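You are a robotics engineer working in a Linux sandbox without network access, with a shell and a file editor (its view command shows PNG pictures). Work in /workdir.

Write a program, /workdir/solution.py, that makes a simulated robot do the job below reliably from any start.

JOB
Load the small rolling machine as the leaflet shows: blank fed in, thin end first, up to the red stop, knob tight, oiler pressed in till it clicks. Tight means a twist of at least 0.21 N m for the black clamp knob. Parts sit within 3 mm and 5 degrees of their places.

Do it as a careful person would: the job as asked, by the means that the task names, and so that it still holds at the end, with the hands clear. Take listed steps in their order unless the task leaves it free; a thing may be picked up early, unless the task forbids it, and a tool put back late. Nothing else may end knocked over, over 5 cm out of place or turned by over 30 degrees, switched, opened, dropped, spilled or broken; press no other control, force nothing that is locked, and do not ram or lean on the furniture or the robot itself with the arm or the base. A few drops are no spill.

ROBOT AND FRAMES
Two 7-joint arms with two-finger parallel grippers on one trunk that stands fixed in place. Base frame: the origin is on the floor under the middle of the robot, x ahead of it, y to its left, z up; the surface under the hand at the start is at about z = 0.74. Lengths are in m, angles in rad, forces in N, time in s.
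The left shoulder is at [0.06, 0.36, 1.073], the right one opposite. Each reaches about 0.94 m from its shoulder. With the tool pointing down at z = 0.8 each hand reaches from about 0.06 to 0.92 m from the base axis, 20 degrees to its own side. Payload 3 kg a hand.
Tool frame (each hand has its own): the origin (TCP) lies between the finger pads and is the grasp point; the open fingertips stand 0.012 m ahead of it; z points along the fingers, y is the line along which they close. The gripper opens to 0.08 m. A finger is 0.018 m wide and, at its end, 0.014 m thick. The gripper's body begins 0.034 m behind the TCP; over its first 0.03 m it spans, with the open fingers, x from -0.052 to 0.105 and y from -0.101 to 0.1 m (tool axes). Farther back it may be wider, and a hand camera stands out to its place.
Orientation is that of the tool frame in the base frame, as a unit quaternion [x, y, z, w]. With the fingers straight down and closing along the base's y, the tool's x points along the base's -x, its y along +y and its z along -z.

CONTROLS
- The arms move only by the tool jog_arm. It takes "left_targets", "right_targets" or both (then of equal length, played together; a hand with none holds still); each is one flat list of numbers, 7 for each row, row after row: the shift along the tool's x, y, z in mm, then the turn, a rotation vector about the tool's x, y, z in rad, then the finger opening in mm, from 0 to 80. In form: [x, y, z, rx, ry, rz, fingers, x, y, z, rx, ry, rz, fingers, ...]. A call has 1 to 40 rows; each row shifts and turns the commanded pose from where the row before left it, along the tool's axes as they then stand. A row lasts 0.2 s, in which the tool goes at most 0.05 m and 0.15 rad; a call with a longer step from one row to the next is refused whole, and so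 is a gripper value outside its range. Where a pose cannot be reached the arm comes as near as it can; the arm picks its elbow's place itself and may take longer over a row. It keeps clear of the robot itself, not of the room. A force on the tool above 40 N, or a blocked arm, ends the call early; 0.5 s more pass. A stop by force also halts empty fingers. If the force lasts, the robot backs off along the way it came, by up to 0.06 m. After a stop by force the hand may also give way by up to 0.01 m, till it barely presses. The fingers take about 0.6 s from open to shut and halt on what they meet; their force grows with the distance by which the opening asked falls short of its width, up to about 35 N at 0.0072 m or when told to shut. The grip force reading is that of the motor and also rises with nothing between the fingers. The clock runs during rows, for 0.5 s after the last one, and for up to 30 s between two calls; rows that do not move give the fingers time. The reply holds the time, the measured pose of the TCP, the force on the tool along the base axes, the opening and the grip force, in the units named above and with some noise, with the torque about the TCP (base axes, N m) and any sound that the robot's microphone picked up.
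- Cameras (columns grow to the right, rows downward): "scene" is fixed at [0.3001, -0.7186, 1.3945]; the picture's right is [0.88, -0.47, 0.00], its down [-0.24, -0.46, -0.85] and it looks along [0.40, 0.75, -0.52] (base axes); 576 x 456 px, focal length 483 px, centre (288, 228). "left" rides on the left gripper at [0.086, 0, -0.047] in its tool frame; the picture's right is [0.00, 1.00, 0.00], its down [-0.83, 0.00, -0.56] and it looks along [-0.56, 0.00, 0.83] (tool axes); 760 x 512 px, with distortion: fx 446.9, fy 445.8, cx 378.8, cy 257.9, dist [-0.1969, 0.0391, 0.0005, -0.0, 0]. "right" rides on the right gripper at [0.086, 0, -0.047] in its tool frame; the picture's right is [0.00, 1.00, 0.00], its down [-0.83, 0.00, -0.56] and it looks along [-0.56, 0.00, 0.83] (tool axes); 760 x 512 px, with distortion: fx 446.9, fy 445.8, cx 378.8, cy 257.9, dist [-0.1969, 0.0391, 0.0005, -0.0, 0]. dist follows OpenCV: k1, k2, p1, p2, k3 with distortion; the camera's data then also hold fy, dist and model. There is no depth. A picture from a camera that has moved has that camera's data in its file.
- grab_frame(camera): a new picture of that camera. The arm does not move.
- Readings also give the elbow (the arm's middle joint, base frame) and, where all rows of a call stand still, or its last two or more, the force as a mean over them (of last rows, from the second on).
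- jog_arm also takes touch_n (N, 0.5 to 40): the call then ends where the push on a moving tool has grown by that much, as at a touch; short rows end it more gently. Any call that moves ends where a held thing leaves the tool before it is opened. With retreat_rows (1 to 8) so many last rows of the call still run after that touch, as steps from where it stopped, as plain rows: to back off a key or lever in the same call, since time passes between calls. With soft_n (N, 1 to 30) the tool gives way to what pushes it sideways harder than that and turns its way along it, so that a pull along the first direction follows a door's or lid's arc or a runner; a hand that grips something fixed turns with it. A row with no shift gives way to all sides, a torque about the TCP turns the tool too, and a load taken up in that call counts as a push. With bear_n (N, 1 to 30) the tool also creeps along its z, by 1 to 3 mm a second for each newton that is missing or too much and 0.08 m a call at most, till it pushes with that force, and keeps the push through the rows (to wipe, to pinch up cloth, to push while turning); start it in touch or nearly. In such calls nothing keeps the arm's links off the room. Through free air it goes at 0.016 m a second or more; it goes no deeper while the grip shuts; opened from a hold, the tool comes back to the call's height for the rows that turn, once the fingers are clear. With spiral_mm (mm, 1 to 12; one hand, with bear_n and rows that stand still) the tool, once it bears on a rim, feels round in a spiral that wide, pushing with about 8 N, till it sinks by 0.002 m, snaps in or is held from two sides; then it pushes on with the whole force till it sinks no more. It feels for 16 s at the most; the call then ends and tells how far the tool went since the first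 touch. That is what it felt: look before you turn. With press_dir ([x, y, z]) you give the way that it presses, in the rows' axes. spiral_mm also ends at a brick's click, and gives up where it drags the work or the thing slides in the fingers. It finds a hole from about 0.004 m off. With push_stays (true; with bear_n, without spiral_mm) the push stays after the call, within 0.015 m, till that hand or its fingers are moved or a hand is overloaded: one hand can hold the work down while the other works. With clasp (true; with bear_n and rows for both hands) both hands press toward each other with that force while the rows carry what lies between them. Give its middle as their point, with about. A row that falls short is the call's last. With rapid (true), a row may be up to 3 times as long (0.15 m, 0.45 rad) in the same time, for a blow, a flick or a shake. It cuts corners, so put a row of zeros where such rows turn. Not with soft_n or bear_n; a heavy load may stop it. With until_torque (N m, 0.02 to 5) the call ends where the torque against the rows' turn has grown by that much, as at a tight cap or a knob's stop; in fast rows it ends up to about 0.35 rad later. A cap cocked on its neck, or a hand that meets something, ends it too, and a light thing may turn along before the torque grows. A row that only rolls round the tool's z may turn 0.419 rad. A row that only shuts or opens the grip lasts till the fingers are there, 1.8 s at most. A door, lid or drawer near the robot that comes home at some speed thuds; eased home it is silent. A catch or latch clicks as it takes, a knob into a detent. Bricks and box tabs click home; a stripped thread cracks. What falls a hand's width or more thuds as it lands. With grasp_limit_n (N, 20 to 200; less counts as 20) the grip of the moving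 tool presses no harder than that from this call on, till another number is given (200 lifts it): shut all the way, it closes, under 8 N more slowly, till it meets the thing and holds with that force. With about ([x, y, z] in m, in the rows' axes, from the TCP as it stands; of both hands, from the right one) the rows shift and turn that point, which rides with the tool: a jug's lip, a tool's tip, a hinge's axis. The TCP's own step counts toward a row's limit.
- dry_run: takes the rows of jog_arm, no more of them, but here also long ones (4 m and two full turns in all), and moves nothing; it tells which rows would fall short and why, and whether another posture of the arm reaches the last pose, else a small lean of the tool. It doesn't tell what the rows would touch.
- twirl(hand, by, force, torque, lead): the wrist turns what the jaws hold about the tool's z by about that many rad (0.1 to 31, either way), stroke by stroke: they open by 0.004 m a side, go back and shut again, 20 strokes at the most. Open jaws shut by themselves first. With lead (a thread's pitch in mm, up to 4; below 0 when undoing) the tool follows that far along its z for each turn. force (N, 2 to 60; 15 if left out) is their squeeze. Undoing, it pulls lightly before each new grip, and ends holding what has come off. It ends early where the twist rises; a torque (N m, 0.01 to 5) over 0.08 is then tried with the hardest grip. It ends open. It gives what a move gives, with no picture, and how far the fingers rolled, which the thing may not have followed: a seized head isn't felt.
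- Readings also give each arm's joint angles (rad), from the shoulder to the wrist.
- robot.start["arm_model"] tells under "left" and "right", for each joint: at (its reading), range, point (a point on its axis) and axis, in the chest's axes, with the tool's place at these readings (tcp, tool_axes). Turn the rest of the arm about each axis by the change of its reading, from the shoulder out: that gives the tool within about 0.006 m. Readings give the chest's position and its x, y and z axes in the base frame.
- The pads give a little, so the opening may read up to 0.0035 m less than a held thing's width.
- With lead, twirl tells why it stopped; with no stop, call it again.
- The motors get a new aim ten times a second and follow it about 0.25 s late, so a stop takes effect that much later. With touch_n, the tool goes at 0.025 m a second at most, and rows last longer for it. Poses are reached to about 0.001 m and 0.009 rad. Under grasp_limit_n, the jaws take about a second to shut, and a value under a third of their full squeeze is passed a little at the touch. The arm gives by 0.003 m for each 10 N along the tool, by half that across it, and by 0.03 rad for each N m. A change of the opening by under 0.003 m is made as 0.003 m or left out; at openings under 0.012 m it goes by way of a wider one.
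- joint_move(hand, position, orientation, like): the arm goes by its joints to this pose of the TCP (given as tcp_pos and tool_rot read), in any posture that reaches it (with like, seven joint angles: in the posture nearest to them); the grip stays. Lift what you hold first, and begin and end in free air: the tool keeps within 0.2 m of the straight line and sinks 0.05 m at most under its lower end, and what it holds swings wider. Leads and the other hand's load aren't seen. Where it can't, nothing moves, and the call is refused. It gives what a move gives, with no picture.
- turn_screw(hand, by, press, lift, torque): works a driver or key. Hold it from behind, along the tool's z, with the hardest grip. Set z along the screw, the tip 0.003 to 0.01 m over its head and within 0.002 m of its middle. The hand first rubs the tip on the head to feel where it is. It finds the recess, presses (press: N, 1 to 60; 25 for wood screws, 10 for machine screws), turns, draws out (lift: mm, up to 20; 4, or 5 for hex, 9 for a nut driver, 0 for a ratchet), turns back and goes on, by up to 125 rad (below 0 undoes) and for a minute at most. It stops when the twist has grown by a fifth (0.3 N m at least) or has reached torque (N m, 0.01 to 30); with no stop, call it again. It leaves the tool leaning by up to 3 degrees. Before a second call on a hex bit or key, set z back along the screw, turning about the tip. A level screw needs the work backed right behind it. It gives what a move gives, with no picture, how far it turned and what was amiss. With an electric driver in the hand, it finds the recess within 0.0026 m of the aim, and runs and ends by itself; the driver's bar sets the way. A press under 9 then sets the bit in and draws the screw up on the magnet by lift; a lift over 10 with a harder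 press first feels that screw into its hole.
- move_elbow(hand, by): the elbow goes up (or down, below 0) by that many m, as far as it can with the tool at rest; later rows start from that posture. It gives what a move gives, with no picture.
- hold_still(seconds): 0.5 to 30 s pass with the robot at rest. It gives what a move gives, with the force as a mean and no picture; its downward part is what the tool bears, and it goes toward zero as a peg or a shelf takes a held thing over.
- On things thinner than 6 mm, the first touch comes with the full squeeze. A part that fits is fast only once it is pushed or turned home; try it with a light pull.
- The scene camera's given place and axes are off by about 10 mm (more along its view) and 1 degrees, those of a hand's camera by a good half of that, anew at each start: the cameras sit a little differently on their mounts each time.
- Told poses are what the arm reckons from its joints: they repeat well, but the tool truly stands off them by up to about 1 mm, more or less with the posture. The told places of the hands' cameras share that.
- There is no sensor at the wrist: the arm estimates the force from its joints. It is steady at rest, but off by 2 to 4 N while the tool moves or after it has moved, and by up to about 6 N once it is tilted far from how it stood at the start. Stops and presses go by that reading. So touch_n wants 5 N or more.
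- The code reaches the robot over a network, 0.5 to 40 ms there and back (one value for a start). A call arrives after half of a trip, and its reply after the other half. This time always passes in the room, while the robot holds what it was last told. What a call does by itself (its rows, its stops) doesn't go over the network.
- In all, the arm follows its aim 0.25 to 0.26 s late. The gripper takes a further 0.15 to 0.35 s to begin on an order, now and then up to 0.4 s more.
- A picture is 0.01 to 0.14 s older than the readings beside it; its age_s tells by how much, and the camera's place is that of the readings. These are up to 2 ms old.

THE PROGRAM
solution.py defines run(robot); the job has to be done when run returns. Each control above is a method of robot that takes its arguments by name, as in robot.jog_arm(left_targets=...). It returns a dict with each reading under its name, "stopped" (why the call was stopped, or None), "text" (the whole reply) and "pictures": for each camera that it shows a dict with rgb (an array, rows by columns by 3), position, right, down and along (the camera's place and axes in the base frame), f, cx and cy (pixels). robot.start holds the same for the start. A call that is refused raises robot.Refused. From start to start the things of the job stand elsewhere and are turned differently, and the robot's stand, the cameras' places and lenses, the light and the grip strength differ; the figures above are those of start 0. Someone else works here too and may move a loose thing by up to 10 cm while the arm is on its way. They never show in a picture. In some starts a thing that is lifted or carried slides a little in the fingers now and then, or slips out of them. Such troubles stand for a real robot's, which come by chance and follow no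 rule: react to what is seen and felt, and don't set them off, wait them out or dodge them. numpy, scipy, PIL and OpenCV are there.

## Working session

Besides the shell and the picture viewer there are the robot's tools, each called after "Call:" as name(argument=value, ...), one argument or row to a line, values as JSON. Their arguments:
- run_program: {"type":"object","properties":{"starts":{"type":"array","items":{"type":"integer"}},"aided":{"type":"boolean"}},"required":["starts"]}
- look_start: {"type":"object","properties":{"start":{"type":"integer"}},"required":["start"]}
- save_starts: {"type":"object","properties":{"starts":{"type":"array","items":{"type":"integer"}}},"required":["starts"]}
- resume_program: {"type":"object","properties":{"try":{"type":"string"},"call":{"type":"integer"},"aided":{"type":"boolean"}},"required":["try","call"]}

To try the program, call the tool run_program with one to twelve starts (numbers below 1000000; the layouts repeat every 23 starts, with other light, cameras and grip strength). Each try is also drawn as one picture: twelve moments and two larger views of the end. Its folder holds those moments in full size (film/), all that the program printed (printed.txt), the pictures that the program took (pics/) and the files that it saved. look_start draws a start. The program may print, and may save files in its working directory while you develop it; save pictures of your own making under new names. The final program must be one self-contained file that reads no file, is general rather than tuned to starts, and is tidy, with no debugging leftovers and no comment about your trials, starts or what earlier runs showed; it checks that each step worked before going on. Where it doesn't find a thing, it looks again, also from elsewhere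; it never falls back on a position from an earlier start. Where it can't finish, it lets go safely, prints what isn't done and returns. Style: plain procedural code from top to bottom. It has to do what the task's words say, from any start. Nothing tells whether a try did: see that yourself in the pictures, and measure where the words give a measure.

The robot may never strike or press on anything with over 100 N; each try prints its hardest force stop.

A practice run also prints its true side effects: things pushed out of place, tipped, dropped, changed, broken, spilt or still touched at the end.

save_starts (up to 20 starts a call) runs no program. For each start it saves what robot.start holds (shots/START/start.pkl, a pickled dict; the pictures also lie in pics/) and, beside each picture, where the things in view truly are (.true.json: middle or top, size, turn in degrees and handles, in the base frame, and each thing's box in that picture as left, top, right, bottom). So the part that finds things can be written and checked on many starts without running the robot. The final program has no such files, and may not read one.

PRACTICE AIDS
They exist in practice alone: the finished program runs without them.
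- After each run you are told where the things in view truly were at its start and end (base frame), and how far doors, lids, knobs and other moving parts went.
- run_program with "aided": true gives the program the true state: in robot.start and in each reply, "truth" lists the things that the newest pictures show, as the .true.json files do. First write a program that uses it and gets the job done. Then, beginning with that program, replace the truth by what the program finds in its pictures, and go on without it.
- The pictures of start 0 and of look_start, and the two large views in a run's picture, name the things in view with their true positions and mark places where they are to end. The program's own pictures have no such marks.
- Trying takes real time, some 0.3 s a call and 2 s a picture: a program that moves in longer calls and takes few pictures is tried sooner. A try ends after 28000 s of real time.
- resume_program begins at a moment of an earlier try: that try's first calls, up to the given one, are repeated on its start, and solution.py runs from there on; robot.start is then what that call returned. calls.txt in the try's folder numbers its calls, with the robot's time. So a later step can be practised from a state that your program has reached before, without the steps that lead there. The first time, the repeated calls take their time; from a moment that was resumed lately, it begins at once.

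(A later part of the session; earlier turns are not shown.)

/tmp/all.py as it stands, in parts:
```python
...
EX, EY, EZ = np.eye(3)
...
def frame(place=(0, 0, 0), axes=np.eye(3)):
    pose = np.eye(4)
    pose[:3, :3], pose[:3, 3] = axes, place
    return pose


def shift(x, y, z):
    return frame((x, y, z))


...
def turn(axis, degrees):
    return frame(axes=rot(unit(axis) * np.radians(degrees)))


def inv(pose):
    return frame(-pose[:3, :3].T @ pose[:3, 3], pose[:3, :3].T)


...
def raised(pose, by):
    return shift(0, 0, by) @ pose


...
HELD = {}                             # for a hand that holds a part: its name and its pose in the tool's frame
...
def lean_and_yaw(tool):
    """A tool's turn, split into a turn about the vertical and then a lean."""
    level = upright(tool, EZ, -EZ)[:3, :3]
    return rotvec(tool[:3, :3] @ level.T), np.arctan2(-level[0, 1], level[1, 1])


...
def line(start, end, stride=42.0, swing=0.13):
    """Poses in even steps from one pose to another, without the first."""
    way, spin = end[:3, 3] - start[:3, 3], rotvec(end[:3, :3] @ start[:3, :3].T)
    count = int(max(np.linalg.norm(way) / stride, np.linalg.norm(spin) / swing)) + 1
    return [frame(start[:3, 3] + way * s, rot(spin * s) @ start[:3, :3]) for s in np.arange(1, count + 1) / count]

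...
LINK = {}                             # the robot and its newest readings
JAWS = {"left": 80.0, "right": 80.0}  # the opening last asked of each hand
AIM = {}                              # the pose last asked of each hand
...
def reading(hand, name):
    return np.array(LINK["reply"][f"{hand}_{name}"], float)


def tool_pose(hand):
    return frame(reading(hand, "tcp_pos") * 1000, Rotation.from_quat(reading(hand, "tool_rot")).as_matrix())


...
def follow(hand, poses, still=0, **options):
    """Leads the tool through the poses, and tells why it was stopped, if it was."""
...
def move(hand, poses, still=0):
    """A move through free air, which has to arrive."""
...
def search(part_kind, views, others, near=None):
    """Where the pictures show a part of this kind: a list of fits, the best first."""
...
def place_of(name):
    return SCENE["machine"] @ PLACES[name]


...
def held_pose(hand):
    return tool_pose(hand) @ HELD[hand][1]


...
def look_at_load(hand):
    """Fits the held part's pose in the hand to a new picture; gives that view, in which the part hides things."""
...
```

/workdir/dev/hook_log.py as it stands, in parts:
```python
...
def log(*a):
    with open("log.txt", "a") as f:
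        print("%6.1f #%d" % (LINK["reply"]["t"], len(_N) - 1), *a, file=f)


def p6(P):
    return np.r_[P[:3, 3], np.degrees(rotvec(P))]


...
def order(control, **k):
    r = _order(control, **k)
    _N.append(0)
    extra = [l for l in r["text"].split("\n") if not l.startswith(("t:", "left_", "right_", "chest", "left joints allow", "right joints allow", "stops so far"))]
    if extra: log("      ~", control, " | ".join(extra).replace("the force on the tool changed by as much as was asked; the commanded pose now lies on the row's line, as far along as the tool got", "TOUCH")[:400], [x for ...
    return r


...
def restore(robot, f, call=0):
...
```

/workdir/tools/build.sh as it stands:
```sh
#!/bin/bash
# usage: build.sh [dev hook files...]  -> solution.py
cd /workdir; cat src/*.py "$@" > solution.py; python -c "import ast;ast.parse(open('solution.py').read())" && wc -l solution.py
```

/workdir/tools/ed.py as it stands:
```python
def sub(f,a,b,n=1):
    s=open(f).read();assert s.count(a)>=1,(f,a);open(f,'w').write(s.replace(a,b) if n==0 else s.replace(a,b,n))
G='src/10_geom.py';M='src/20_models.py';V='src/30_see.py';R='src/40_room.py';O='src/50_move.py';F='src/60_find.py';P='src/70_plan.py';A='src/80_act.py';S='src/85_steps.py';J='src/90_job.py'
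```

Call:
run_program(
  starts=[24,41,33,25],
)

```text
start 24: the program ran to its end; ended at 1508 s after 922 calls; force stops 0; side effects: none; picture: runs/030_start24/film.png
truly, at the start (base frame, m): green vee rest middle [0.665, -0.221, 0.769], turned 178.0 degrees; green vee rest middle [0.593, -0.16, 0.769], turned 134.0 degrees; red depth stop middle [0.603, 0.07, 0.796], turned -114.0 degrees; bronze guide bush middle [0.657, -0.013, 0.756], turned -107.0 degrees; short steel blank middle [0.735, -0.22, 0.766], turned -90.0 degrees; blue pusher block middle [0.681, -0.108, 0.774], turned 93.0 degrees; clear die guard middle [0.804, -0.496, 0.803], turned 45.0 degrees; black clamp knob middle [0.777, -0.2, 0.752], turned 34.0 degrees; brass drip oiler middle [0.704, 0.035, 0.756], turned -32.0 degrees
truly, at the end (base frame, m): green vee rest middle [0.835, -0.101, 0.785], turned -90.0 degrees; green vee rest middle [0.835, -0.197, 0.785], turned 90.0 degrees; red depth stop middle [0.835, 0.089, 0.812], turned -90.0 degrees; bronze guide bush middle [0.835, -0.013, 0.81], turned -90.0 degrees; short steel blank middle [0.835, -0.071, 0.81], turned -90.0 degrees; blue pusher block middle [0.699, -0.554, 0.766], turned 179.0 degrees; clear die guard middle [0.804, -0.496, 0.803], turned 45.0 degrees; black clamp knob middle [0.777, -0.2, 0.752], turned 34.0 degrees; brass drip oiler middle [0.704, 0.035, 0.756], turned -32.0 degrees
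rear rest: the rear rest has slipped out of the fingers
pusher: the pusher has slipped out of the fingers
pusher: the pusher is no longer where it was
pusher: the pusher is no longer where it was
pusher: the pusher has slipped out of the fingers
pusher: the pusher is no longer where it was
pusher: the pusher is no longer where it was
pusher: the pusher is no longer where it was
pusher: the pusher has not got to its place
pusher: the pusher is no longer where it was
pusher: the pusher has not got to its place
Not done: pusher, knob, oiler, guard.

start 41: the program ran to its end; ended at 1180 s after 722 calls; force stops 0; side effects: none; picture: runs/030_start41/film.png
truly, at the start (base frame, m): green vee rest middle [0.669, -0.044, 0.769], turned -92.0 degrees; green vee rest middle [0.652, -0.15, 0.769], turned 43.0 degrees; red depth stop middle [0.613, 0.153, 0.796], turned -55.0 degrees; bronze guide bush middle [0.646, 0.036, 0.756], turned -30.0 degrees; short steel blank middle [0.735, -0.12, 0.766], turned -90.0 degrees; blue pusher block middle [0.659, -0.322, 0.774], turned -150.0 degrees; clear die guard middle [0.855, -0.261, 0.803], turned 96.0 degrees; black clamp knob middle [0.609, -0.063, 0.752], turned -78.0 degrees; brass drip oiler middle [0.578, 0.101, 0.752], turned 167.0 degrees
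truly, at the end (base frame, m): green vee rest middle [0.835, -0.098, 0.785], turned -90.0 degrees; green vee rest middle [0.835, -0.002, 0.785], turned 90.0 degrees; red depth stop middle [0.835, 0.19, 0.812], turned -90.0 degrees; bronze guide bush middle [0.835, 0.087, 0.81], turned -90.0 degrees; short steel blank middle [0.835, 0.029, 0.81], turned -90.0 degrees; blue pusher block middle [0.846, -0.149, 0.79], turned -90.0 degrees; clear die guard middle [0.836, 0.144, 0.819], turned 90.0 degrees; black clamp knob middle [0.858, -0.158, 0.836], turned -149.0 degrees; brass drip oiler middle [0.835, 0.093, 0.864], turned -171.0 degrees
pusher: the pusher does not go into its place
oiler: the right hand did not arrive (out of reach)
oiler: the right hand did not arrive (out of reach)
guard: the guard does not go into its place
The machine is loaded.

start 33: the program ran to its end; ended at 1432 s after 637 calls; force stops 0; side effects: none; picture: runs/030_start33/film.png
truly, at the start (base frame, m): green vee rest middle [0.556, 0.245, 0.769], turned 8.0 degrees; green vee rest middle [0.561, -0.155, 0.769], turned 173.0 degrees; red depth stop middle [0.637, 0.331, 0.796], turned -115.0 degrees; bronze guide bush middle [0.612, 0.074, 0.756], turned 80.0 degrees; short steel blank middle [0.685, -0.07, 0.766], turned -90.0 degrees; blue pusher block middle [0.625, -0.04, 0.774], turned 63.0 degrees; clear die guard middle [0.82, -0.189, 0.803], turned -103.0 degrees; black clamp knob middle [0.615, -0.207, 0.752], turned -88.0 degrees; brass drip oiler middle [0.729, -0.085, 0.752], turned 165.0 degrees
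truly, at the end (base frame, m): green vee rest middle [0.785, 0.049, 0.785], turned 90.0 degrees; green vee rest middle [0.785, -0.047, 0.785], turned -90.0 degrees; red depth stop middle [0.785, 0.238, 0.812], turned 0.0 degrees; bronze guide bush middle [0.785, 0.137, 0.81], turned -90.0 degrees; short steel blank middle [0.785, 0.078, 0.81], turned -90.0 degrees; blue pusher block middle [0.796, -0.099, 0.79], turned -90.0 degrees; clear die guard middle [0.785, 0.194, 0.819], turned 90.0 degrees; black clamp knob middle [0.808, -0.108, 0.836], turned 4.0 degrees; brass drip oiler middle [0.785, 0.143, 0.864], turned 167.0 degrees
rear rest: the rear rest has slipped out of the fingers
stop: the right hand did not arrive (out of reach)
stop: the right hand did not arrive (out of reach)
stop: the right hand did not arrive (out of reach)
stop: the right hand did not arrive (out of reach)
pusher: the pusher does not go into its place
knob: the knob is not where it was left
oiler: the right hand did not arrive (out of reach)
oiler: the right hand did not arrive (out of reach)
oiler: the right hand did not arrive (out of reach)
oiler: the oiler is no longer where it was
The machine is loaded.

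start 25: the program ran to its end; ended at 220 s after 78 calls; force stops 0; side effects: none; picture: runs/030_start25/film.png
truly, at the start (base frame, m): green vee rest middle [0.61, 0.149, 0.769], turned -47.0 degrees; green vee rest middle [0.642, 0.072, 0.769], turned 26.0 degrees; red depth stop middle [0.621, 0.384, 0.796], turned -75.0 degrees; bronze guide bush middle [0.581, 0.234, 0.756], turned -99.0 degrees; short steel blank middle [0.685, -0.02, 0.766], turned -90.0 degrees; blue pusher block middle [0.597, -0.025, 0.774], turned 55.0 degrees; clear die guard middle [0.834, -0.305, 0.803], turned -6.0 degrees; black clamp knob middle [0.547, 0.102, 0.752], turned -96.0 degrees; brass drip oiler middle [0.556, 0.311, 0.752], turned -109.0 degrees
truly, at the end (base frame, m): green vee rest middle [0.785, 0.099, 0.785], turned -90.0 degrees; green vee rest middle [0.642, 0.072, 0.769], turned 26.0 degrees; red depth stop middle [0.621, 0.384, 0.796], turned -75.0 degrees; bronze guide bush middle [0.581, 0.234, 0.756], turned -99.0 degrees; short steel blank middle [0.685, -0.02, 0.766], turned -90.0 degrees; blue pusher block middle [0.597, -0.025, 0.774], turned 55.0 degrees; clear die guard middle [0.834, -0.305, 0.803], turned -6.0 degrees; black clamp knob middle [0.547, 0.102, 0.752], turned -96.0 degrees; brass drip oiler middle [0.556, 0.311, 0.752], turned -109.0 degrees; leaflet middle [1.051, -0.055, 0.873], turned -102.0 degrees
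rear rest: the left hand did not arrive (out of reach)
rear rest: the left hand did not arrive (out of reach)
rear rest: the left hand did not arrive (out of reach)
rear rest: the left hand did not arrive (out of reach)
rear rest: the left hand did not arrive (out of reach)
rear rest: the left hand did not arrive (out of reach)
rear rest: the left hand did not arrive (out of reach)
rear rest: the left hand did not arrive (out of reach)
rear rest: the left hand did not arrive (out of reach)
rear rest: the left hand did not arrive (out of reach)
withdrawing: the left hand did not arrive (out of reach)
withdrawing: the left hand did not arrive (out of reach)
withdrawing: the left hand did not arrive (out of reach)
The hands could not be drawn clear.
Not done: rear rest, stop, bush, blank, pusher, knob, oiler, guard.
```

```bash
cd /workdir; tools/lg 030_start25 "===== rear rest" 330 | head -24; echo; tools/lg 030_start33 "" 330 | grep -B3 -A1 "TROUBLE the right hand did not" | grep -v "review" | head -50
```

```text
 98.4 #47 ===== rear rest call 47
 98.4 #47 plan rear rest via None rear rest right direct 4.2 detour inf
 105.1 #48 ~ jog_arm left hand out of reach, approached as far as the arm can: row 4 (row 4: the arm is stretched; short by 0.02 m and 0.0 rad) ['left hand out of reach, approached as far as the arm can']
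 105.1 #48 TROUBLE the left hand did not arrive (out of reach)
 105.1 #48 ===== rear rest call 48
 107.5 #50 plan rear rest via None rear rest right direct 4.2 detour inf
 113.2 #51 ~ jog_arm left hand out of reach, approached as far as the arm can: row 1 (row 1: the arm is stretched; short by 0.011 m and 0.0 rad) ['left hand out of reach, approached as far as the arm can']
 113.2 #51 TROUBLE the left hand did not arrive (out of reach)
 113.2 #51 ===== rear rest call 51
 115.7 #53 plan rear rest via None rear rest right direct 4.2 detour inf
 122.9 #54 ~ jog_arm left hand out of reach, approached as far as the arm can: row 2 (row 2: joint 4 at its end (1 is at the shoulder); short by 0.021 m and 0.052 rad) ['left hand out of reach, approached as far as the arm can']
 122.9 #54 TROUBLE the left hand did not arrive (out of reach)
 122.9 #54 ===== rear rest call 54
 125.3 #56 push 19.2 [-0.34 0.94 0.] 75 5.9
 125.3 #56 push 17.9 [-0.5 0.87 0.] 50 inf
 125.3 #56 push 17.8 [-0.34 0.94 0.] 50 5.9
 125.3 #56 push 16.8 [-0.17 0.98 0.] 75 5.9
 125.3 #56 push 16.3 [-1. 0. 0.] 30 inf
 125.3 #56 push 16.3 [-0.5 0.87 0.] 75 inf
 125.3 #56 push 16.2 [-0.98 0.17 0.] 30 inf
 125.3 #56 push 16.2 [-0.98 -0.17 0.] 30 inf
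 125.3 #56 push 15.9 [-0.94 -0.34 0.] 30 inf
 125.3 #56 push 15.9 [-0.77 0.64 0.] 30 inf
 125.3 #56 push 15.8 [-0.87 0.5 0.] 30 inf

 207.3 #95 ===== stop call 95
 207.3 #95 plan stop via None stop left direct 4.1 detour inf
 211.9 #96 ~ jog_arm right hand out of reach, approached as far as the arm can: row 4 (row 4: the arm is stretched; short by 0.034 m and 0.0 rad) ['right hand out of reach, approached as far as the arm can']
 211.9 #96 TROUBLE the right hand did not arrive (out of reach)
 211.9 #96 ===== stop call 96
 214.4 #98 plan stop via None stop left direct 4.1 detour inf
 217.9 #99 ~ jog_arm right hand out of reach, approached as far as the arm can: row 1 (row 1: the arm is stretched; short by 0.024 m and 0.0 rad) ['right hand out of reach, approached as far as the arm can']
 217.9 #99 TROUBLE the right hand did not arrive (out of reach)
 217.9 #99 ===== stop call 99
 220.3 #101 plan stop via None stop left direct 4.1 detour inf
 223.1 #102 ~ jog_arm right hand out of reach, approached as far as the arm can: row 1 (row 1: the arm is stretched; short by 0.017 m and 0.0 rad) ['right hand out of reach, approached as far as the arm can']
 223.1 #102 TROUBLE the right hand did not arrive (out of reach)
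 223.1 #102 ===== stop call 102
--
 225.6 #104 push -1.6 [0.17 0.98 0.] 15 7.9
 225.6 #104 push -1.9 [-0.94 -0.34 0.] 30 inf
 256.5 #105 ~ jog_arm right hand out of reach, approached as far as the arm can: row 1 (row 1: the arm is stretched; short by 0.009 m and 0.0 rad) ['right hand out of reach, approached as far as the arm can']
 256.5 #105 TROUBLE the right hand did not arrive (out of reach)
 256.5 #105 ===== stop call 105
--
1000.0 #477 ===== oiler call 477
1000.0 #477 plan oiler via None oiler None direct inf detour 16.7
1031.6 #478 ~ jog_arm right hand out of reach, approached as far as the arm can: row 4 (row 4: the arm is stretched; short by 0.034 m and 0.0 rad) ['right hand out of reach, approached as far as the arm can']
1031.6 #478 TROUBLE the right hand did not arrive (out of reach)
1031.6 #478 ===== oiler call 478
1031.6 #478 plan oiler via None oiler None direct inf detour 16.7
1062.5 #479 ~ jog_arm right hand out of reach, approached as far as the arm can: row 1 (row 1: the arm is stretched; short by 0.028 m and 0.0 rad) ['right hand out of reach, approached as far as the arm can']
1062.5 #479 TROUBLE the right hand did not arrive (out of reach)
1062.5 #479 ===== oiler call 479
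1062.5 #479 plan oiler via None oiler None direct inf detour 16.7
1093.3 #480 ~ jog_arm right hand out of reach, approached as far as the arm can: row 1 (row 1: the arm is stretched; short by 0.02 m and 0.0 rad) ['right hand out of reach, approached as far as the arm can']
1093.3 #480 TROUBLE the right hand did not arrive (out of reach)
1093.3 #480 ===== oiler call 480
```

```bash
cd /workdir; tools/lg 030_start24 "===== pusher" 150 | grep -v "review\|   off\| off \| machine\| in hand\| down " | head -70
```

```text
 400.4 #213 ===== pusher call 213
 400.4 #213 plan pusher via None pusher right direct 4.7 detour inf
 409.2 #215 again pusher 0.92 [678.45 -101.1 739.58 -0.05 -0.02 -176.92] [2.28 0.08]
 411.2 #217 again pusher 0.85 [678.56 -101.13 739.48 -0.08 -0. -176.97] [0.16 0.06]
 416.1 #221 grip 35.9 36 41.3 [1.4 -0.7 -0.7]
 419.8 #224 ~ jog_arm stopped in row 6 (right hand): the held thing left the tool; the commanded pose is now the measured one []
 419.8 #224 TROUBLE the pusher has slipped out of the fingers
 419.8 #224 ===== pusher call 224
 437.0 #233 find pusher 0.77 545 [680.48 -70.12 757.77 23.8 114.34 114.32]
 437.0 #233 plan pusher via None pusher None direct inf detour 28.4
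 451.2 #235 again pusher 0.82 [680.04 -70.17 757.67 23.72 114.4 114.38] [0.5 0.1]
 453.6 #237 again pusher 0.71 [680.22 -70.12 757.65 23.65 114.47 114.41] [0.15 0.08]
 458.2 #241 grip 49.9 50 41.3 [2.2 -1.5 1.5]
 477.6 #255 again pusher 0.74 [697.04 -588.28 757.74 0.19 -126.77 -127.37] [1.48 0.11]
 477.6 #255 plan pusher via None pusher None direct inf detour 27.6
 482.3 #257 again pusher 0.82 [697.12 -588.13 757.48 0.17 -126.79 -127.37] [0.32 0.02]
 484.7 #259 again pusher 0.70 [696.98 -588.1 757.49 0.13 -126.84 -127.36] [0.12 0.05]
 489.9 #263 grip 50.1 50 41.0 [1.6 -2. 1.]
 506.7 #277 again pusher 0.73 [696.6 -589.48 757.72 -0.25 -127.09 -127.46] [1.47 0.12]
 506.7 #277 plan pusher via None pusher None direct inf detour 27.6
 511.1 #279 again pusher 0.82 [696.71 -589.24 757.54 0.32 127.08 127.43] [0.34 0.06]
 513.5 #281 again pusher 0.73 [696.68 -589.23 757.47 0.34 127.08 127.4] [0.07 0.03]
 518.7 #285 grip 50.0 50 40.7 [2.2 -1.1 -1.]
 535.2 #299 again pusher 0.25 [696.66 -589.67 758.68 0.34 -125.98 -127.5] [0.93 0.79]
 535.2 #299 TROUBLE the pusher is no longer where it was
 535.2 #299 ===== pusher call 299
 549.5 #307 find pusher 0.80 528 [683.59 -589.07 757.59 0.25 -127.17 -127.16]
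 549.5 #307 plan pusher via None pusher None direct inf detour 27.6
 565.3 #309 again pusher 0.85 [683.17 -588.46 757.47 0.11 -127.23 -127.22] [0.72 0.12]
 567.7 #311 again pusher 0.71 [682.99 -588.46 757.63 0.1 -127.23 -127.22] [0.25 0.01]
 572.9 #315 grip 49.9 50 41.0 [1.4 -1.6 -0.5]
 590.4 #329 again pusher 0.74 [695.67 -589.27 757.51 0.3 127.09 127.4] [1.49 0.22]
 590.4 #329 plan pusher via None pusher None direct inf detour 27.6
 596.4 #331 again pusher 0.83 [695.74 -589.22 757.39 0.32 127.08 127.39] [0.16 0.02]
 598.8 #333 again pusher 0.72 [695.69 -589.25 757.63 0.33 127.09 127.36] [0.24 0.02]
 603.9 #337 grip 50.1 50 40.7 [0.1 -1.8 0.7]
 621.3 #351 again pusher 0.69 [696.27 -588.6 757.44 -0.53 -126.93 -127.51] [1.78 0.26]
 621.3 #351 plan pusher via None pusher None direct inf detour 27.6
 627.3 #353 again pusher 0.81 [696.06 -588.39 757.32 -0.58 -126.96 -127.53] [0.31 0.04]
 629.7 #355 again pusher 0.71 [696.36 -588.44 757.39 -0.48 -126.96 -127.47] [0.27 0.08]
 634.9 #359 grip 50.0 50 41.1 [1. -0.5 -0.7]
 652.1 #373 again pusher 0.26 [694.96 -590.36 758.44 -0.37 -126.84 -127.61] [0.68 0.09]
 652.1 #373 TROUBLE the pusher is no longer where it was
 652.1 #373 ===== pusher call 373
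 666.8 #381 find pusher 0.81 531 [684.21 -590. 757.53 0.23 127.18 127.16]
 666.8 #381 plan pusher via None pusher None direct inf detour 27.6
 687.5 #383 again pusher 0.85 [683.65 -589.08 757.53 0.39 127.11 127.09] [1.03 0.14]
 690.1 #385 again pusher 0.71 [683.82 -589.13 757.34 0.35 127.1 127.13] [0.24 0.04]
 695.3 #389 grip 49.9 50 41.0 [0. -2.1 -0.2]
 712.4 #403 again pusher 0.70 [695.97 -589.18 757.63 -0.16 -127.08 -127.28] [1.46 0.03]
 712.4 #403 plan pusher via None pusher None direct inf detour 27.6
 718.7 #405 again pusher 0.84 [696.2 -589.34 757.43 -0.19 -127.1 -127.29] [0.36 0.03]
 721.1 #407 again pusher 0.72 [696.14 -589.33 757.53 -0.2 -127.12 -127.29] [0.12 0.01]
 726.2 #411 grip 50.0 50 40.9 [0. -1. 0.3]
 743.5 #425 again pusher 0.73 [696.36 -589.67 757.32 0.7 126.98 127.37] [1.04 0.24]
 743.5 #425 plan pusher via None pusher None direct inf detour 27.6
 748.7 #427 again pusher 0.83 [696.38 -589.44 757.42 0.76 126.96 127.33] [0.26 0.06]
 751.1 #429 again pusher 0.69 [696.26 -589.6 757.36 0.77 126.94 127.32] [0.2 0.02]
 756.4 #433 grip 50.1 50 40.8 [2.1 -0.6 -0.3]
 758.2 #434 ~ jog_arm stopped in row 6 (right hand): the held thing left the tool; the commanded pose is now the measured one []
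 758.2 #434 TROUBLE the pusher has slipped out of the fingers
 758.2 #434 ===== pusher call 434
 775.8 #444 find pusher 0.81 531 [696.32 -592.19 757.56 0.32 127.13 127.13]
 775.8 #444 plan pusher via None pusher None direct inf detour 27.6
 795.9 #446 again pusher 0.85 [695.6 -591.16 757.45 0.44 127.08 127.07] [1.22 0.1]
 798.3 #448 again pusher 0.69 [695.87 -591.27 757.57 0.35 127.11 127.12] [0.28 0.08]
 803.0 #452 grip 49.9 50 41.3 [-1. -1.7 -0.7]
 820.1 #466 again pusher 0.75 [696.71 -588.84 757.51 0.39 127.06 127.22] [1.36 0.11]
 820.1 #466 plan pusher via None pusher None direct inf detour 27.6
 825.5 #468 again pusher 0.84 [696.61 -588.9 757.31 0.42 127.05 127.21] [0.22 0.03]
```

```bash
cd /workdir; tools/lg 030_start41 "===== pusher" 150 | grep -v "review" | awk '/TROUBLE/{c++} c<1' | tail -42 | cut -c1-130 | awk 'NR<16||NR%4==0';  tools/lg 030_start41 "TROUBLE the pusher does" 150 | grep -v "review" | grep "peck\|in hand\|machine\|home\|watch\|again" | head -24
```

```text
 363.7 #206 down None [-0.15 0.02 0.64 0.02 -0.07 -0.1] [-1. 1.2 0.8]
 365.1 #207 grip 35.9 36 29.8 [-1.1 1.1 1.1]
 366.7 #209 in hand pusher 0.85 0.87 [-0.3 -0.2 -0.33 -0.07 0.02 0.12] [-0.37 -0.21 -0.18 -0.08 0.23 0.13]
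 370.4 #211 in hand pusher 0.86 0.88 [0.84 0.6 -0.17 0.12 0.02 0.07] [0.78 0.61 -0.06 0.1 0.23 0.05]
 370.4 #211 machine [-0.09 1.06 0.37] [0.01 -0. -0.01]
 370.4 #211 off [22.9 0.37]
 373.7 #215 in hand pusher 0.84 0.84 [-0.01 -0.06 -0.03 0.04 0.01 0.04] [-0.04 -0.06 0.05 0.03 0.09 0.04]
 373.7 #215 machine [-0.07 0.91 0.42] [0.01 -0. -0.01]
 373.7 #215 off [1.29 0.38]
 376.6 #217 peck [0 0 0] False in 10.3 [0.74 0.05 65.68 0.24 -0.16 -0.26] [-1.9 0.6 -2.2]
 382.6 #220 peck [0. 0. 0.] False in 1.7 [1.03 0.41 4.31 0.49 -0.05 -0.33] [-2.8 -1. 8.]
 385.1 #222 peck [-1. 0. 0.] False in 1.6 [0.8 0.24 4.44 -0.1 0.09 -0.32] [-0.6 -2.1 8.8]
 387.9 #224 peck [1. 0. 0.] True in 1.5 [0.2 0.14 4.54 -0.1 0.09 -0.32] [-1.5 -0.7 -0.7]
 390.4 #226 peck [0. -1. 0.] False in 1.8 [1.16 0.55 4.21 0.01 -0.5 -0.3] [-2. -0.4 7.8]
 391.3 #228 in hand pusher 0.86 0.87 [0.41 -0.16 -0.39 -0. 0.02 -0.] [0.38 -0.16 -0.28 -0.02 0.18 -0.01]
 394.5 #230 peck [0. 1. 0.] True in 1.3 [0.56 -0.41 4.67 0.02 0.11 -0.29] [-1. -1.1 -1.4]
 404.4 #238 peck [-1. 1. 0.] False in 1.2 [0.96 -0.46 4.77 -0. 0.11 -0.18] [-4.6 -4.2 8.1]
 413.2 #246 peck [-1. 0. -0.9] False in 1.4 [1.04 0.33 4.63 0.04 -0. -0.02] [-1.9 -0.8 6.9]
 422.0 #254 peck [1. 0. 0.9] False in 1.4 [0.09 0.27 4.56 0.09 0.12 -0.02] [-6. -2. 7.2]
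 432.3 #262 peck [0. 1. 0.9] False in 1.7 [1.02 -0.43 4.33 0.09 -0.01 -0.02] [-5.5 -5.1 6.5]
 441.1 #270 peck [-1. 1. -0.9] False in 1.5 [1. -0.64 4.5 0.05 -0.21 -0.34] [3.2 -0.8 5.3]
 449.8 #278 peck [1. -1. 0.9] False in 1.3 [0.3 0.19 4.7 0.04 -0.09 0.11] [-5.8 -0.5 7.1]
 461.0 #285 in hand pusher 0.86 0.87 [-0.05 0.12 -0.22 0.05 0.01 -0.] [-0.09 0.12 -0.14 0.04 0.13 -0.01]
 465.2 #287 in hand pusher 0.86 0.87 [-0.09 0.51 0.17 0.01 0.01 0.06] [-0.13 0.51 0.28 0. 0.2 0.06]
 465.2 #287 machine [-0.35 0.27 0.74] [0. 0. 0.01]
 468.9 #291 in hand pusher 0.87 0.87 [0.35 -0.12 0.32 0. 0.01 -0.03] [0.31 -0.12 0.42 -0.01 0.16 -0.04]
 468.9 #291 machine [-0.29 0.54 0.51] [0. -0. 0.01]
 477.4 #297 again pusher 0.87 [866.23 -398.6 740.29 0.02 0.08 30.1] [1.12 0.3]
 480.6 #299 again pusher 0.81 [866.11 -398.82 739.74 0.02 0.08 30.12] [0.6 0.02]
 482.6 #301 again pusher 0.87 [866.16 -398.77 739.89 0.01 0.07 30.1] [0.16 0.03]
 489.4 #307 in hand pusher 0.86 0.87 [0.1 1.01 -0.37 0.03 0.02 0.07] [0.06 1.01 -0.27 0.02 0.15 0.07]
 492.8 #309 in hand pusher 0.87 0.88 [0.32 -0.87 0.12 -0.02 0.01 -0.04] [0.28 -0.88 0.21 -0.03 0.12 -0.04]
 492.8 #309 machine [-0.01 0.66 0.32] [0.01 -0. -0.02]
 496.4 #313 in hand pusher 0.84 0.84 [-0.13 0.13 -0.3 0. 0.01 0.06] [-0.16 0.13 -0.24 -0. 0.07 0.06]
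 496.4 #313 machine [0.08 0.68 0.31] [0.01 -0. 0.]
 499.5 #315 peck [0 0 0] False in 10.7 [0.45 0.18 65.26 -0.18 0.04 -0.18] [-0.5 -0.3 -2.3]
 505.3 #318 peck [0. 0. 0.] False in 1.3 [0.9 0.33 4.68 0.06 -0.32 -0.25] [-4.1 -1.1 9.2]
 507.8 #320 peck [-1. 0. 0.] False in 5.6 [0.66 0.38 0.43 -0.18 -0.07 -0.18] [1.8 -0.1 3.9]
 508.7 #321 home False short 0.4 [1. -0.7 6.9]
 508.7 #322 in hand pusher 0.88 0.89 [-0.19 -0.15 0.11 0.02 -0.01 -0.01] [-0.2 -0.15 -0. 0.04 -0.16 -0.02]
 514.6 #327 watch pusher 0.84 [-0.62 0.24 0.4 -0.05 -0.06 -0.16]
 528.4 #329 again knob 0.67 [607.25 -62.75 739.67 0. -0. 71.63] [1.89 0.3]
 530.8 #331 again knob 0.65 [607.34 -62.88 740.14 -0.02 -0. 71.44] [0.5 0.19]
 537.4 #337 in hand knob 0.49 0.60 [0.03 1. 0.17 0.03 -0. -0.28] [0.22 1.31 0.08 0.04 0.1 0.07]
 541.3 #339 in hand knob 0.68 0.68 [0.19 0.13 -0.21 0.01 0. -0.29] [0.25 0.12 -0.24 0.01 0.06 -0.31]
 541.3 #339 machine [-1.23 0.82 0.37] [-0.03 0.01 -0.07]
```

```bash
cd /workdir; cat > tools/pecks.py <<'E'
import sys,glob,re
for d in sorted(sum([glob.glob(f'/workdir/runs/{r}*/log.txt') for r in sys.argv[1:]],[])):
    cur=None;out=[];seq=[]
    for l in open(d):
        m=re.search(r'in hand (.*?) \d',l)
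        if m: cur=m[1]
        m=re.search(r'peck .* in (-?[\d.]+)',l)
        if m: seq.append(m[1])
        if seq and ('left at' in l or 'TROUBLE' in l):
            out.append(cur.split()[-1]+':'+','.join(seq if len(seq)<14 else seq[:8]+['..%d..'%len(seq)]+seq[-3:])+('!' if 'TROUBLE' in l else ''));seq=[]
    print(d.split('/')[-2],' '.join(out))
E
python tools/pecks.py 01 02 03
```

```text
010_start6 
011_start6 
012_start6 
013_start6 rest:4.5 rest:4.2 stop:-0.2,0.6,-0.4,5.3 bush:0.5,-0.7,-0.4,-0.5,-0.0,-0.3,1.1,0.8,..45..,0.7,0.7,1.3!
014_start6 
015_start6 rest:3.7 rest:4.3 stop:2.4 bush:3.5
016_start6 
017_start6 bush:4.2,10.3 pusher:10.2,5.3
018_start6 
019_start6 
020_start6 
021_start6 
022_start6 
023_start6 oiler:6.1! oiler:6.2! oiler:6.0! oiler:5.4! oiler:0.4,0.9,-1.2,-0.5,0.4,1.1,4.7! oiler:5.9!
024_start6 oiler:5.6 guard:0.6,8.0
025_start12 rest:6.0
025_start14 rest:5.5 rest:5.6 stop:1.7,7.6
025_start17 rest:5.5 rest:5.3 stop:7.6 bush:14.5
025_start4 rest:1.5,5.5 rest:5.4 stop:8.1 bush:13.3
026_start0 
027_start12 rest:4.9 rest:5.5 stop:8.3 bush:15.5 pusher:10.1,5.1 oiler:5.9 guard:1.0,0.1,0.2,1.0,0.7,1.0,0.9,0.3,..14..,0.1,0.4,8.5
027_start14 rest:5.5 rest:5.6
027_start17 rest:1.1,5.6 rest:0.6,5.2
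027_start4 rest:4.7 rest:1.3,4.7 stop:8.3 bush:16.0
028_start17 stop:9.0 bush:5.8,14.8 pusher:9.6,1.5,1.5,1.6,0.2,1.5,-0.2,1.3!
030_start24 rest:5.9 rest:3.5 stop:8.2 bush:6.9,5.8,6.0,14.5
030_start25 rest:5.1
030_start33 rest:1.7,4.7 rest:5.6 stop:8.1 bush:14.5 pusher:10.8,1.2,1.5,1.1,1.1,1.2,1.2,1.3,..28..,1.7,1.4,1.5! pusher:10.9,1.7,1.3,5.9 oiler:5.7 guard:-0.0,-0.3,-0.0,-0.0,8.6
030_start41 rest:5.7 rest:5.6 stop:1.1,7.6 bush:1.4,1.0,14.4 pusher:10.3,1.7,1.6,1.5,1.8,1.3,1.0,1.1,..28..,1.3,1.2,1.1! pusher:10.7,1.3,5.6 oiler:5.3 guard:-0.1,-0.6,-0.5,-0.0,-0.5,-0.7,-0.3,-0.8,..60..,-0.4,-0.2,-0.4! guard:8.0
```

```bash
cd /workdir; tools/lg 030_start41 "===== guard" 150 | grep -v "review" | head -22; cat >> tools/ed.py <<'E'
E
cat > dev/hook_v.py <<'E'


def restore_view(robot, run_, call):
    import re
    d = glob_(run_, "log.txt")[:-8]
    n = [int(m[2]) for m in (re.match(r"\s*[\d.]+ #(\d+)\s+\[view (\d+)", l) for l in open(d + "/log.txt")) if m and int(m[1]) <= call][-1]
    restore(robot, d + "/v%03d.pkl" % n, call)
    AIM.update({h: tool_pose(h) for h in JAWS})


def glob_(run, f):
    import glob
    return glob.glob("/workdir/runs/%s*/%s" % (run, f))[0]
E
cat > dev/hook_b.py <<'E'


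def run(robot):
    restore_view(robot, "030_start41", 220)
    hand = list(HELD)[0]
    def rel(): return p6(inv(place_of("pusher")) @ held_pose(hand))
    print(rel(), lean_and_yaw(tool_pose(hand)))
    base = raised(tool_pose(hand), 3)
    for dx, dy, yaw in [(0, 0, 0), (1, 0, 0), (0, 1, 1), (-1, -1, -1), (1, -1, 1.5), (0, 0, -1.5)]:
        c = frame(held_pose(hand)[:3, 3] * (1, 1, 0))
        follow(hand, line(AIM[hand], shift(dx, dy, 0) @ c @ turn(EZ, yaw) @ inv(c) @ base, 3), still=1)
        t0 = LINK["reply"]["t"]
        r = order("jog_arm", **{hand + "_targets": [0.0] * 7 * 3}, bear_n=10, spiral_mm=3, press_dir=list(-tool_pose(hand)[2, :3]))
        print(dx, dy, yaw, rel(), "%.1f s" % (r["t"] - t0), reading(hand, "force"), [l for l in r["text"].split("\n") if not l.startswith(("t:", "left_", "right_", "chest", "left joints allow", "right joints allow", "stops so far"))])
        AIM[hand] = tool_pose(hand)
        up = tool_pose(hand).copy(); up[2, 3] = base[2, 3]
        follow(hand, line(AIM[hand], up, 3), still=1)
        look_at_load(hand)
E
tools/build.sh dev/hook_log.py dev/hook_v.py dev/hook_b.py
```

```text
 848.0 #485 ===== guard call 485
 848.0 #485 plan guard via None guard None direct inf detour 13.6
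 859.1 #488 again guard 0.65 [705.13 -431.39 739.91 -0.17 -0.04 -120.02] [0.47 0.05]
 862.8 #491 down None [-0.94 0.13 -0.09 0.32 0.31 0.07] [-0.5 -0.2 0.7]
 864.7 #492 grip 23.3 24 29.6 [0. 0. 0.8]
 866.5 #494 in hand guard 0.66 0.66 [-0.7 0.61 -0.05 0.07 0.01 0.] [-0.75 0.62 -0.02 0.07 0.06 0.02]
 869.6 #496 in hand guard 0.65 0.65 [-0.5 0.63 -0.32 -0.04 0.01 -0.09] [-0.53 0.64 -0.3 -0.05 0.05 -0.08]
 869.6 #496 machine [-0.03 0.74 0.05] [0. 0. -0.01]
 869.6 #496 off [23.62 0.13]
 873.4 #500 in hand guard 0.66 0.66 [0.35 0.13 0.29 -0.01 0.01 0.01] [0.35 0.13 0.29 -0.01 0.02 0.01]
 873.4 #500 machine [0.03 0.96 -0.25] [-0. 0. -0.02]
 873.4 #500 off [0.89 0.14]
 881.7 #506 again guard 0.64 [645.83 -259.54 739.99 0.03 0.1 90.] [1.42 0.07]
 881.7 #506 plan guard via None guard left direct 8.7 detour inf
 893.6 #509 again guard 0.67 [647.05 -259.88 740.09 0.03 0.08 89.97] [1.27 0.04]
 897.5 #512 down None [0.01 0.91 0.51 -0.21 0.2 0.15] [0.3 0.9 -1.6]
 899.0 #513 grip 23.3 24 29.9 [0. 1.5 -1.9]
 900.8 #515 in hand guard 0.41 0.41 [0.08 0.03 0.16 0.09 0.01 -0.22] [0.08 0.02 0.17 0.09 0.02 -0.23]
 900.8 #515 slid guard 0.41 [0.08 0.02 0.17 0.09 0.01 -0.23]
 907.9 #517 in hand guard 0.46 0.46 [1.37 0.59 -0.61 0.14 0.04 -0.04] [1.36 0.55 -0.6 0.13 0.07 -0.06]
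 907.9 #517 machine [-0.76 0.12 -0.4] [-0.01 0.01 0.04]
 907.9 #517 off [86.64 0.17]
2326 solution.py
```

Call:
resume_program(
  try="runs/030_start41",
  call=220,
)

```text
start 41: the program ran to its end; ended at 466 s after 24 calls; force stops 0; side effects: pusher block is still touched; picture: runs/031_start41/film.png
truly, at the start (base frame, m): green vee rest middle [0.669, -0.044, 0.769], turned -92.0 degrees; green vee rest middle [0.652, -0.15, 0.769], turned 43.0 degrees; red depth stop middle [0.613, 0.153, 0.796], turned -55.0 degrees; bronze guide bush middle [0.646, 0.036, 0.756], turned -30.0 degrees; short steel blank middle [0.735, -0.12, 0.766], turned -90.0 degrees; blue pusher block middle [0.659, -0.322, 0.774], turned -150.0 degrees; clear die guard middle [0.855, -0.261, 0.803], turned 96.0 degrees; black clamp knob middle [0.609, -0.063, 0.752], turned -78.0 degrees; brass drip oiler middle [0.578, 0.101, 0.752], turned 167.0 degrees
truly, at the end (base frame, m): green vee rest middle [0.835, -0.098, 0.785], turned -90.0 degrees; green vee rest middle [0.835, -0.002, 0.785], turned 90.0 degrees; red depth stop middle [0.835, 0.19, 0.812], turned -90.0 degrees; bronze guide bush middle [0.835, 0.087, 0.81], turned -90.0 degrees; short steel blank middle [0.835, 0.029, 0.81], turned -90.0 degrees; blue pusher block middle [0.847, -0.15, 0.797], turned -90.0 degrees; clear die guard middle [0.706, -0.432, 0.803], turned 150.0 degrees; black clamp knob middle [0.609, -0.063, 0.752], turned -78.0 degrees; brass drip oiler middle [0.578, 0.101, 0.752], turned 167.0 degrees; leaflet middle [1.089, -0.146, 0.873], turned -84.0 degrees
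[ 0.97  1.69  4.69  0.52 -0.06 -0.28] (array([ 0.01, -0.35, -0.  ]), np.float64(-0.004065035052671228))
0 0 0 [ 0.84  0.99  0.62 -0.59  0.07 -0.59] 8.1 s [-2.  -0.3  1.6] ['the right tool went since the first touch: [0.0002, 0.0002, -0.0043]', 'stopped in row 3 (right hand): it sank and bears again, or is held from two sides; the commanded pose is now the measured one']
1 0 0 [ 0.05  0.76  0.73 -0.07  0.81 -0.05] 8.2 s [-1.4  0.4  1.2] ['the right tool went since the first touch: [-0.0002, 0.0001, -0.0044]', 'stopped in row 3 (right hand): it sank and bears again, or is held from two sides; the commanded pose is now the measured one']
0 1 1 [ 0.19  1.64  4.38  1.33 -0.11 -0.1 ] 17.3 s [1.9 5.1 3.7] ['the right tool went since the first touch: [-0.0011, -0.0012, -0.0005]']
-1 -1 -1 [-1.69  0.76  1.55 -0.03  2.92  0.21] 17.7 s [-4.  -5.   6.8] ['the right tool went since the first touch: [0.0007, 0.001, -0.0001]']
1 -1 1.5 [ 3.4   0.89 -0.13  0.23 -2.2   0.41] 5.6 s [-1.6  0.6  0.9] ['the right tool went since the first touch: [0.001, 0.0003, -0.0004]', 'stopped in row 3 (right hand): it sank and bears again, or is held from two sides; the commanded pose is now the measured one']
0 0 -1.5 [ 0.97  1.71  4.6   1.12  0.32 -0.13] 10.3 s [-2.1 -1.3  1.4] ['the right tool went since the first touch: [-0.0001, 0.0, -0.0004]', 'stopped in row 3 (right hand): it sank and bears again, or is held from two sides; the commanded pose is now the measured one']
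```

```bash
cd /workdir; cat > dev/hook_b.py <<'E'


def run(robot):
    restore_view(robot, "030_start41", 220)
    hand = list(HELD)[0]
    way = -EZ
    def rel(): return p6(inv(place_of("pusher")) @ held_pose(hand))
    base = raised(tool_pose(hand), 3)
    rng = np.random.default_rng(0)
    for press in (3, 6):
      for n in range(7):
        dx, dy, yaw = rng.uniform(-1, 1, 3) * (1, 1, 0.5)
        c = frame(held_pose(hand)[:3, 3] * (1, 1, 0))
        follow(hand, line(AIM[hand], shift(dx, dy, 0) @ c @ turn(EZ, yaw) @ inv(c) @ base, 3), still=1)
        t0 = LINK["reply"]["t"]
        start = raised(AIM[hand], -3 - press)
        follow(hand, line(AIM[hand], start, 2), still=1)
        out = ["%.1f" % rel()[2]]
        for part in range(6):
            if rel()[2] < 3: break
            k = np.arange(10 * part + 1, 10 * part + 11)
            R = 0.8 + k / 60 * (1.5 + press / 4)
            follow(hand, [shift(r * np.cos(a), r * np.sin(a), 0) @ c @ turn(EZ, y) @ inv(c) @ start for r, a, y in zip(R, k * 0.7, 0.7 * np.sin(k * 1.7))])
            out.append("%.1f" % rel()[2])
        print(press, np.round((dx, dy, yaw), 1), out, "%.1f s" % (LINK["reply"]["t"] - t0), reading(hand, "force"))
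        follow(hand, [start] + line(start, raised(start, 3 + press), 3), still=1)
        h0 = HELD[hand][1]
        look_at_load(hand)
        print("      ", p6(HELD[hand][1] @ inv(h0)))
E
tools/build.sh dev/hook_log.py dev/hook_v.py dev/hook_b.py
```

```text
2337 solution.py
```

Call:
resume_program(
  try="runs/030_start41",
  call=220,
)

```text
start 41: the program ran to its end; ended at 461 s after 61 calls; force stops 0; side effects: pusher block is still touched; picture: runs/032_start41/film.png
truly, at the start (base frame, m): green vee rest middle [0.669, -0.044, 0.769], turned -92.0 degrees; green vee rest middle [0.652, -0.15, 0.769], turned 43.0 degrees; red depth stop middle [0.613, 0.153, 0.796], turned -55.0 degrees; bronze guide bush middle [0.646, 0.036, 0.756], turned -30.0 degrees; short steel blank middle [0.735, -0.12, 0.766], turned -90.0 degrees; blue pusher block middle [0.659, -0.322, 0.774], turned -150.0 degrees; clear die guard middle [0.855, -0.261, 0.803], turned 96.0 degrees; black clamp knob middle [0.609, -0.063, 0.752], turned -78.0 degrees; brass drip oiler middle [0.578, 0.101, 0.752], turned 167.0 degrees
truly, at the end (base frame, m): green vee rest middle [0.835, -0.098, 0.785], turned -90.0 degrees; green vee rest middle [0.835, -0.002, 0.785], turned 90.0 degrees; red depth stop middle [0.835, 0.19, 0.812], turned -90.0 degrees; bronze guide bush middle [0.835, 0.087, 0.81], turned -90.0 degrees; short steel blank middle [0.835, 0.029, 0.81], turned -90.0 degrees; blue pusher block middle [0.846, -0.15, 0.792], turned -90.0 degrees; clear die guard middle [0.706, -0.432, 0.803], turned 150.0 degrees; black clamp knob middle [0.609, -0.063, 0.752], turned -78.0 degrees; brass drip oiler middle [0.578, 0.101, 0.752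], turned 167.0 degrees; leaflet middle [1.089, -0.146, 0.873], turned -84.0 degrees
3 [ 0.3 -0.5 -0.5] ['4.7', '4.7', '4.6', '4.6', '4.4', '-0.1'] 14.3 s [7.5 2.1 4.3]
       [-0.11 -0.35 -0.89  0.01  0.02  0.02]
3 [-1.   0.6  0.4] ['0.7'] 1.5 s [2.8 0.  5.2]
       [0.03 0.25 0.23 0.03 0.   0.04]
3 [0.2 0.5 0. ] ['0.6'] 1.5 s [ 1.3 -1.2  4.9]
       [-0.09 -0.17  0.07 -0.01 -0.   -0.01]
3 [ 0.9  0.6 -0.5] ['0.3'] 1.5 s [-3.5 -2.1  4.7]
       [ 0.18 -0.27 -0.48 -0.05  0.    0.01]
3 [ 0.7 -0.9  0.2] ['0.8'] 1.5 s [-3.7  2.3  3.8]
       [ 0.1   0.15  0.38  0.04 -0.    0.  ]
3 [-0.6  0.7  0. ] ['0.2'] 1.6 s [ 1.4 -1.2  3.6]
       [-0.06  0.24 -0.09  0.02 -0.01  0.03]
3 [-0.4 -0.2 -0.5] ['0.4'] 1.6 s [ 1.5 -0.9  3.7]
       [ 0.11 -0.11  0.26  0.   -0.01 -0.03]
6 [-0.8  0.3  0.1] ['0.4'] 1.7 s [-0.3 -1.1  8.2]
       [-0.23 -0.24 -0.   -0.05 -0.01  0.04]
6 [ 0.2 -0.2  0.5] ['0.3'] 1.8 s [-5.5 -0.8  8.5]
       [-0.05 -0.01  0.   -0.   -0.01  0.01]
6 [1.  0.4 0.2] ['0.2'] 1.7 s [-5.3 -0.5  9.1]
       [ 0.31  0.35 -0.3   0.   -0.    0.04]
6 [ 0.4 -0.2 -0.4] ['0.5'] 1.7 s [-5.8 -0.1  9.9]
       [-0.2  -0.05 -0.33  0.04 -0.   -0.05]
6 [ 0.4  0.1 -0.2] ['0.8'] 1.8 s [-6.8  0.5  9.2]
       [-0.04  0.05 -0.06  0.07  0.   -0.01]
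6 [-0.   0.8  0.4] ['0.9'] 1.7 s [-7.1 -0.9  9.3]
       [ 0.04 -0.16  0.42 -0.03  0.    0.04]
6 [-0.3  0.1 -0.2] ['0.5'] 1.8 s [-6.2 -1.   9.9]
       [ 0.1  -0.17  0.03 -0.05  0.    0.05]
```

```bash
cd /workdir; python - <<'E'
s=open('dev/hook_b.py').read()
s=s.replace('''    base = raised(tool_pose(hand), 3)
''','''    base = raised(tool_pose(hand), 3)
    move(hand, line(AIM[hand], raised(AIM[hand], 11), 4), still=2)
    AIM[hand] = tool_pose(hand)
''').replace('''        h0 = HELD[hand][1]
        look_at_load(hand)
        print("      ", p6(HELD[hand][1] @ inv(h0)))
''','''        look_at_load(hand)
''').replace('"%.1f s" % (LINK["reply"]["t"] - t0), reading(hand, "force"))','rel())')
open('dev/hook_b.py','w').write(s)
E
tools/build.sh dev/hook_log.py dev/hook_v.py dev/hook_b.py
```

```text
2337 solution.py
```

Call:
resume_program(
  try="runs/030_start41",
  call=220,
)

```text
start 41: the program ran to its end; ended at 581 s after 109 calls; force stops 0; side effects: pusher block is still touched; picture: runs/033_start41/film.png
truly, at the start (base frame, m): green vee rest middle [0.669, -0.044, 0.769], turned -92.0 degrees; green vee rest middle [0.652, -0.15, 0.769], turned 43.0 degrees; red depth stop middle [0.613, 0.153, 0.796], turned -55.0 degrees; bronze guide bush middle [0.646, 0.036, 0.756], turned -30.0 degrees; short steel blank middle [0.735, -0.12, 0.766], turned -90.0 degrees; blue pusher block middle [0.659, -0.322, 0.774], turned -150.0 degrees; clear die guard middle [0.855, -0.261, 0.803], turned 96.0 degrees; black clamp knob middle [0.609, -0.063, 0.752], turned -78.0 degrees; brass drip oiler middle [0.578, 0.101, 0.752], turned 167.0 degrees
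truly, at the end (base frame, m): green vee rest middle [0.835, -0.098, 0.785], turned -90.0 degrees; green vee rest middle [0.835, -0.002, 0.785], turned 90.0 degrees; red depth stop middle [0.835, 0.19, 0.812], turned -90.0 degrees; bronze guide bush middle [0.835, 0.087, 0.81], turned -90.0 degrees; short steel blank middle [0.835, 0.029, 0.81], turned -90.0 degrees; blue pusher block middle [0.846, -0.149, 0.8], turned -90.0 degrees; clear die guard middle [0.706, -0.432, 0.803], turned 150.0 degrees; black clamp knob middle [0.609, -0.063, 0.752], turned -78.0 degrees; brass drip oiler middle [0.578, 0.101, 0.752], turned 167.0 degrees; leaflet middle [1.089, -0.146, 0.873], turned -84.0 degrees
3 [ 0.3 -0.5 -0.5] ['4.9', '4.8', '1.9'] [ 0.94  1.33  1.92  0.16  0.07 -0.23]
3 [-1.   0.6  0.4] ['4.6', '4.7', '4.6', '1.9'] [-0.43  0.8   1.92 -0.01 -0.02  0.75]
3 [0.2 0.5 0. ] ['4.9', '4.8', '4.6', '4.7', '4.7', '4.7', '1.0'] [ 0.15  0.48  0.96  0.73 -0.24  0.48]
3 [ 0.9  0.6 -0.5] ['4.7', '4.7', '4.7', '4.5', '4.6', '4.6', '1.2'] [ 0.28  0.83  1.22  0.47  0.12 -0.09]
3 [ 0.7 -0.9  0.2] ['4.9', '1.8'] [ 0.72  0.93  1.76  0.47  0.25 -0.43]
3 [-0.6  0.7  0. ] ['5.0', '4.9', '4.9', '5.2', '5.1', '2.6'] [-0.08  0.45  2.64  0.34 -0.2  -0.05]
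3 [-0.4 -0.2 -0.5] ['4.7', '4.7', '2.7'] [ 0.37  0.95  2.72  0.17  0.03 -0.3 ]
6 [-0.8  0.3  0.1] ['4.7', '4.9', '4.9', '4.8', '4.8', '4.8', '0.7'] [ 0.03  0.86  0.74  0.73 -0.21  0.35]
6 [ 0.2 -0.2  0.5] ['4.9', '4.9', '4.8', '4.6', '0.5'] [ 0.19  1.19  0.49  0.5  -0.12 -0.26]
6 [1.  0.4 0.2] ['5.0', '5.0', '4.9', '4.9', '4.9', '4.6', '0.9'] [ 0.86  0.75  0.94  0.63 -0.11  0.49]
6 [ 0.4 -0.2 -0.4] ['4.7', '4.6', '4.4', '0.3'] [ 0.1   1.14  0.3   0.04 -0.11 -0.28]
6 [ 0.4  0.1 -0.2] ['4.7', '4.8', '0.8'] [ 0.47  0.59  0.84 -0.02  0.16 -0.11]
6 [-0.   0.8  0.4] ['4.5', '4.4', '4.4', '4.4', '0.4'] [-0.04  0.95  0.41  0.27 -0.07 -0.26]
6 [-0.3  0.1 -0.2] ['4.5', '4.7', '0.8'] [ 0.3   1.52  0.8   0.49  0.17 -0.25]
```

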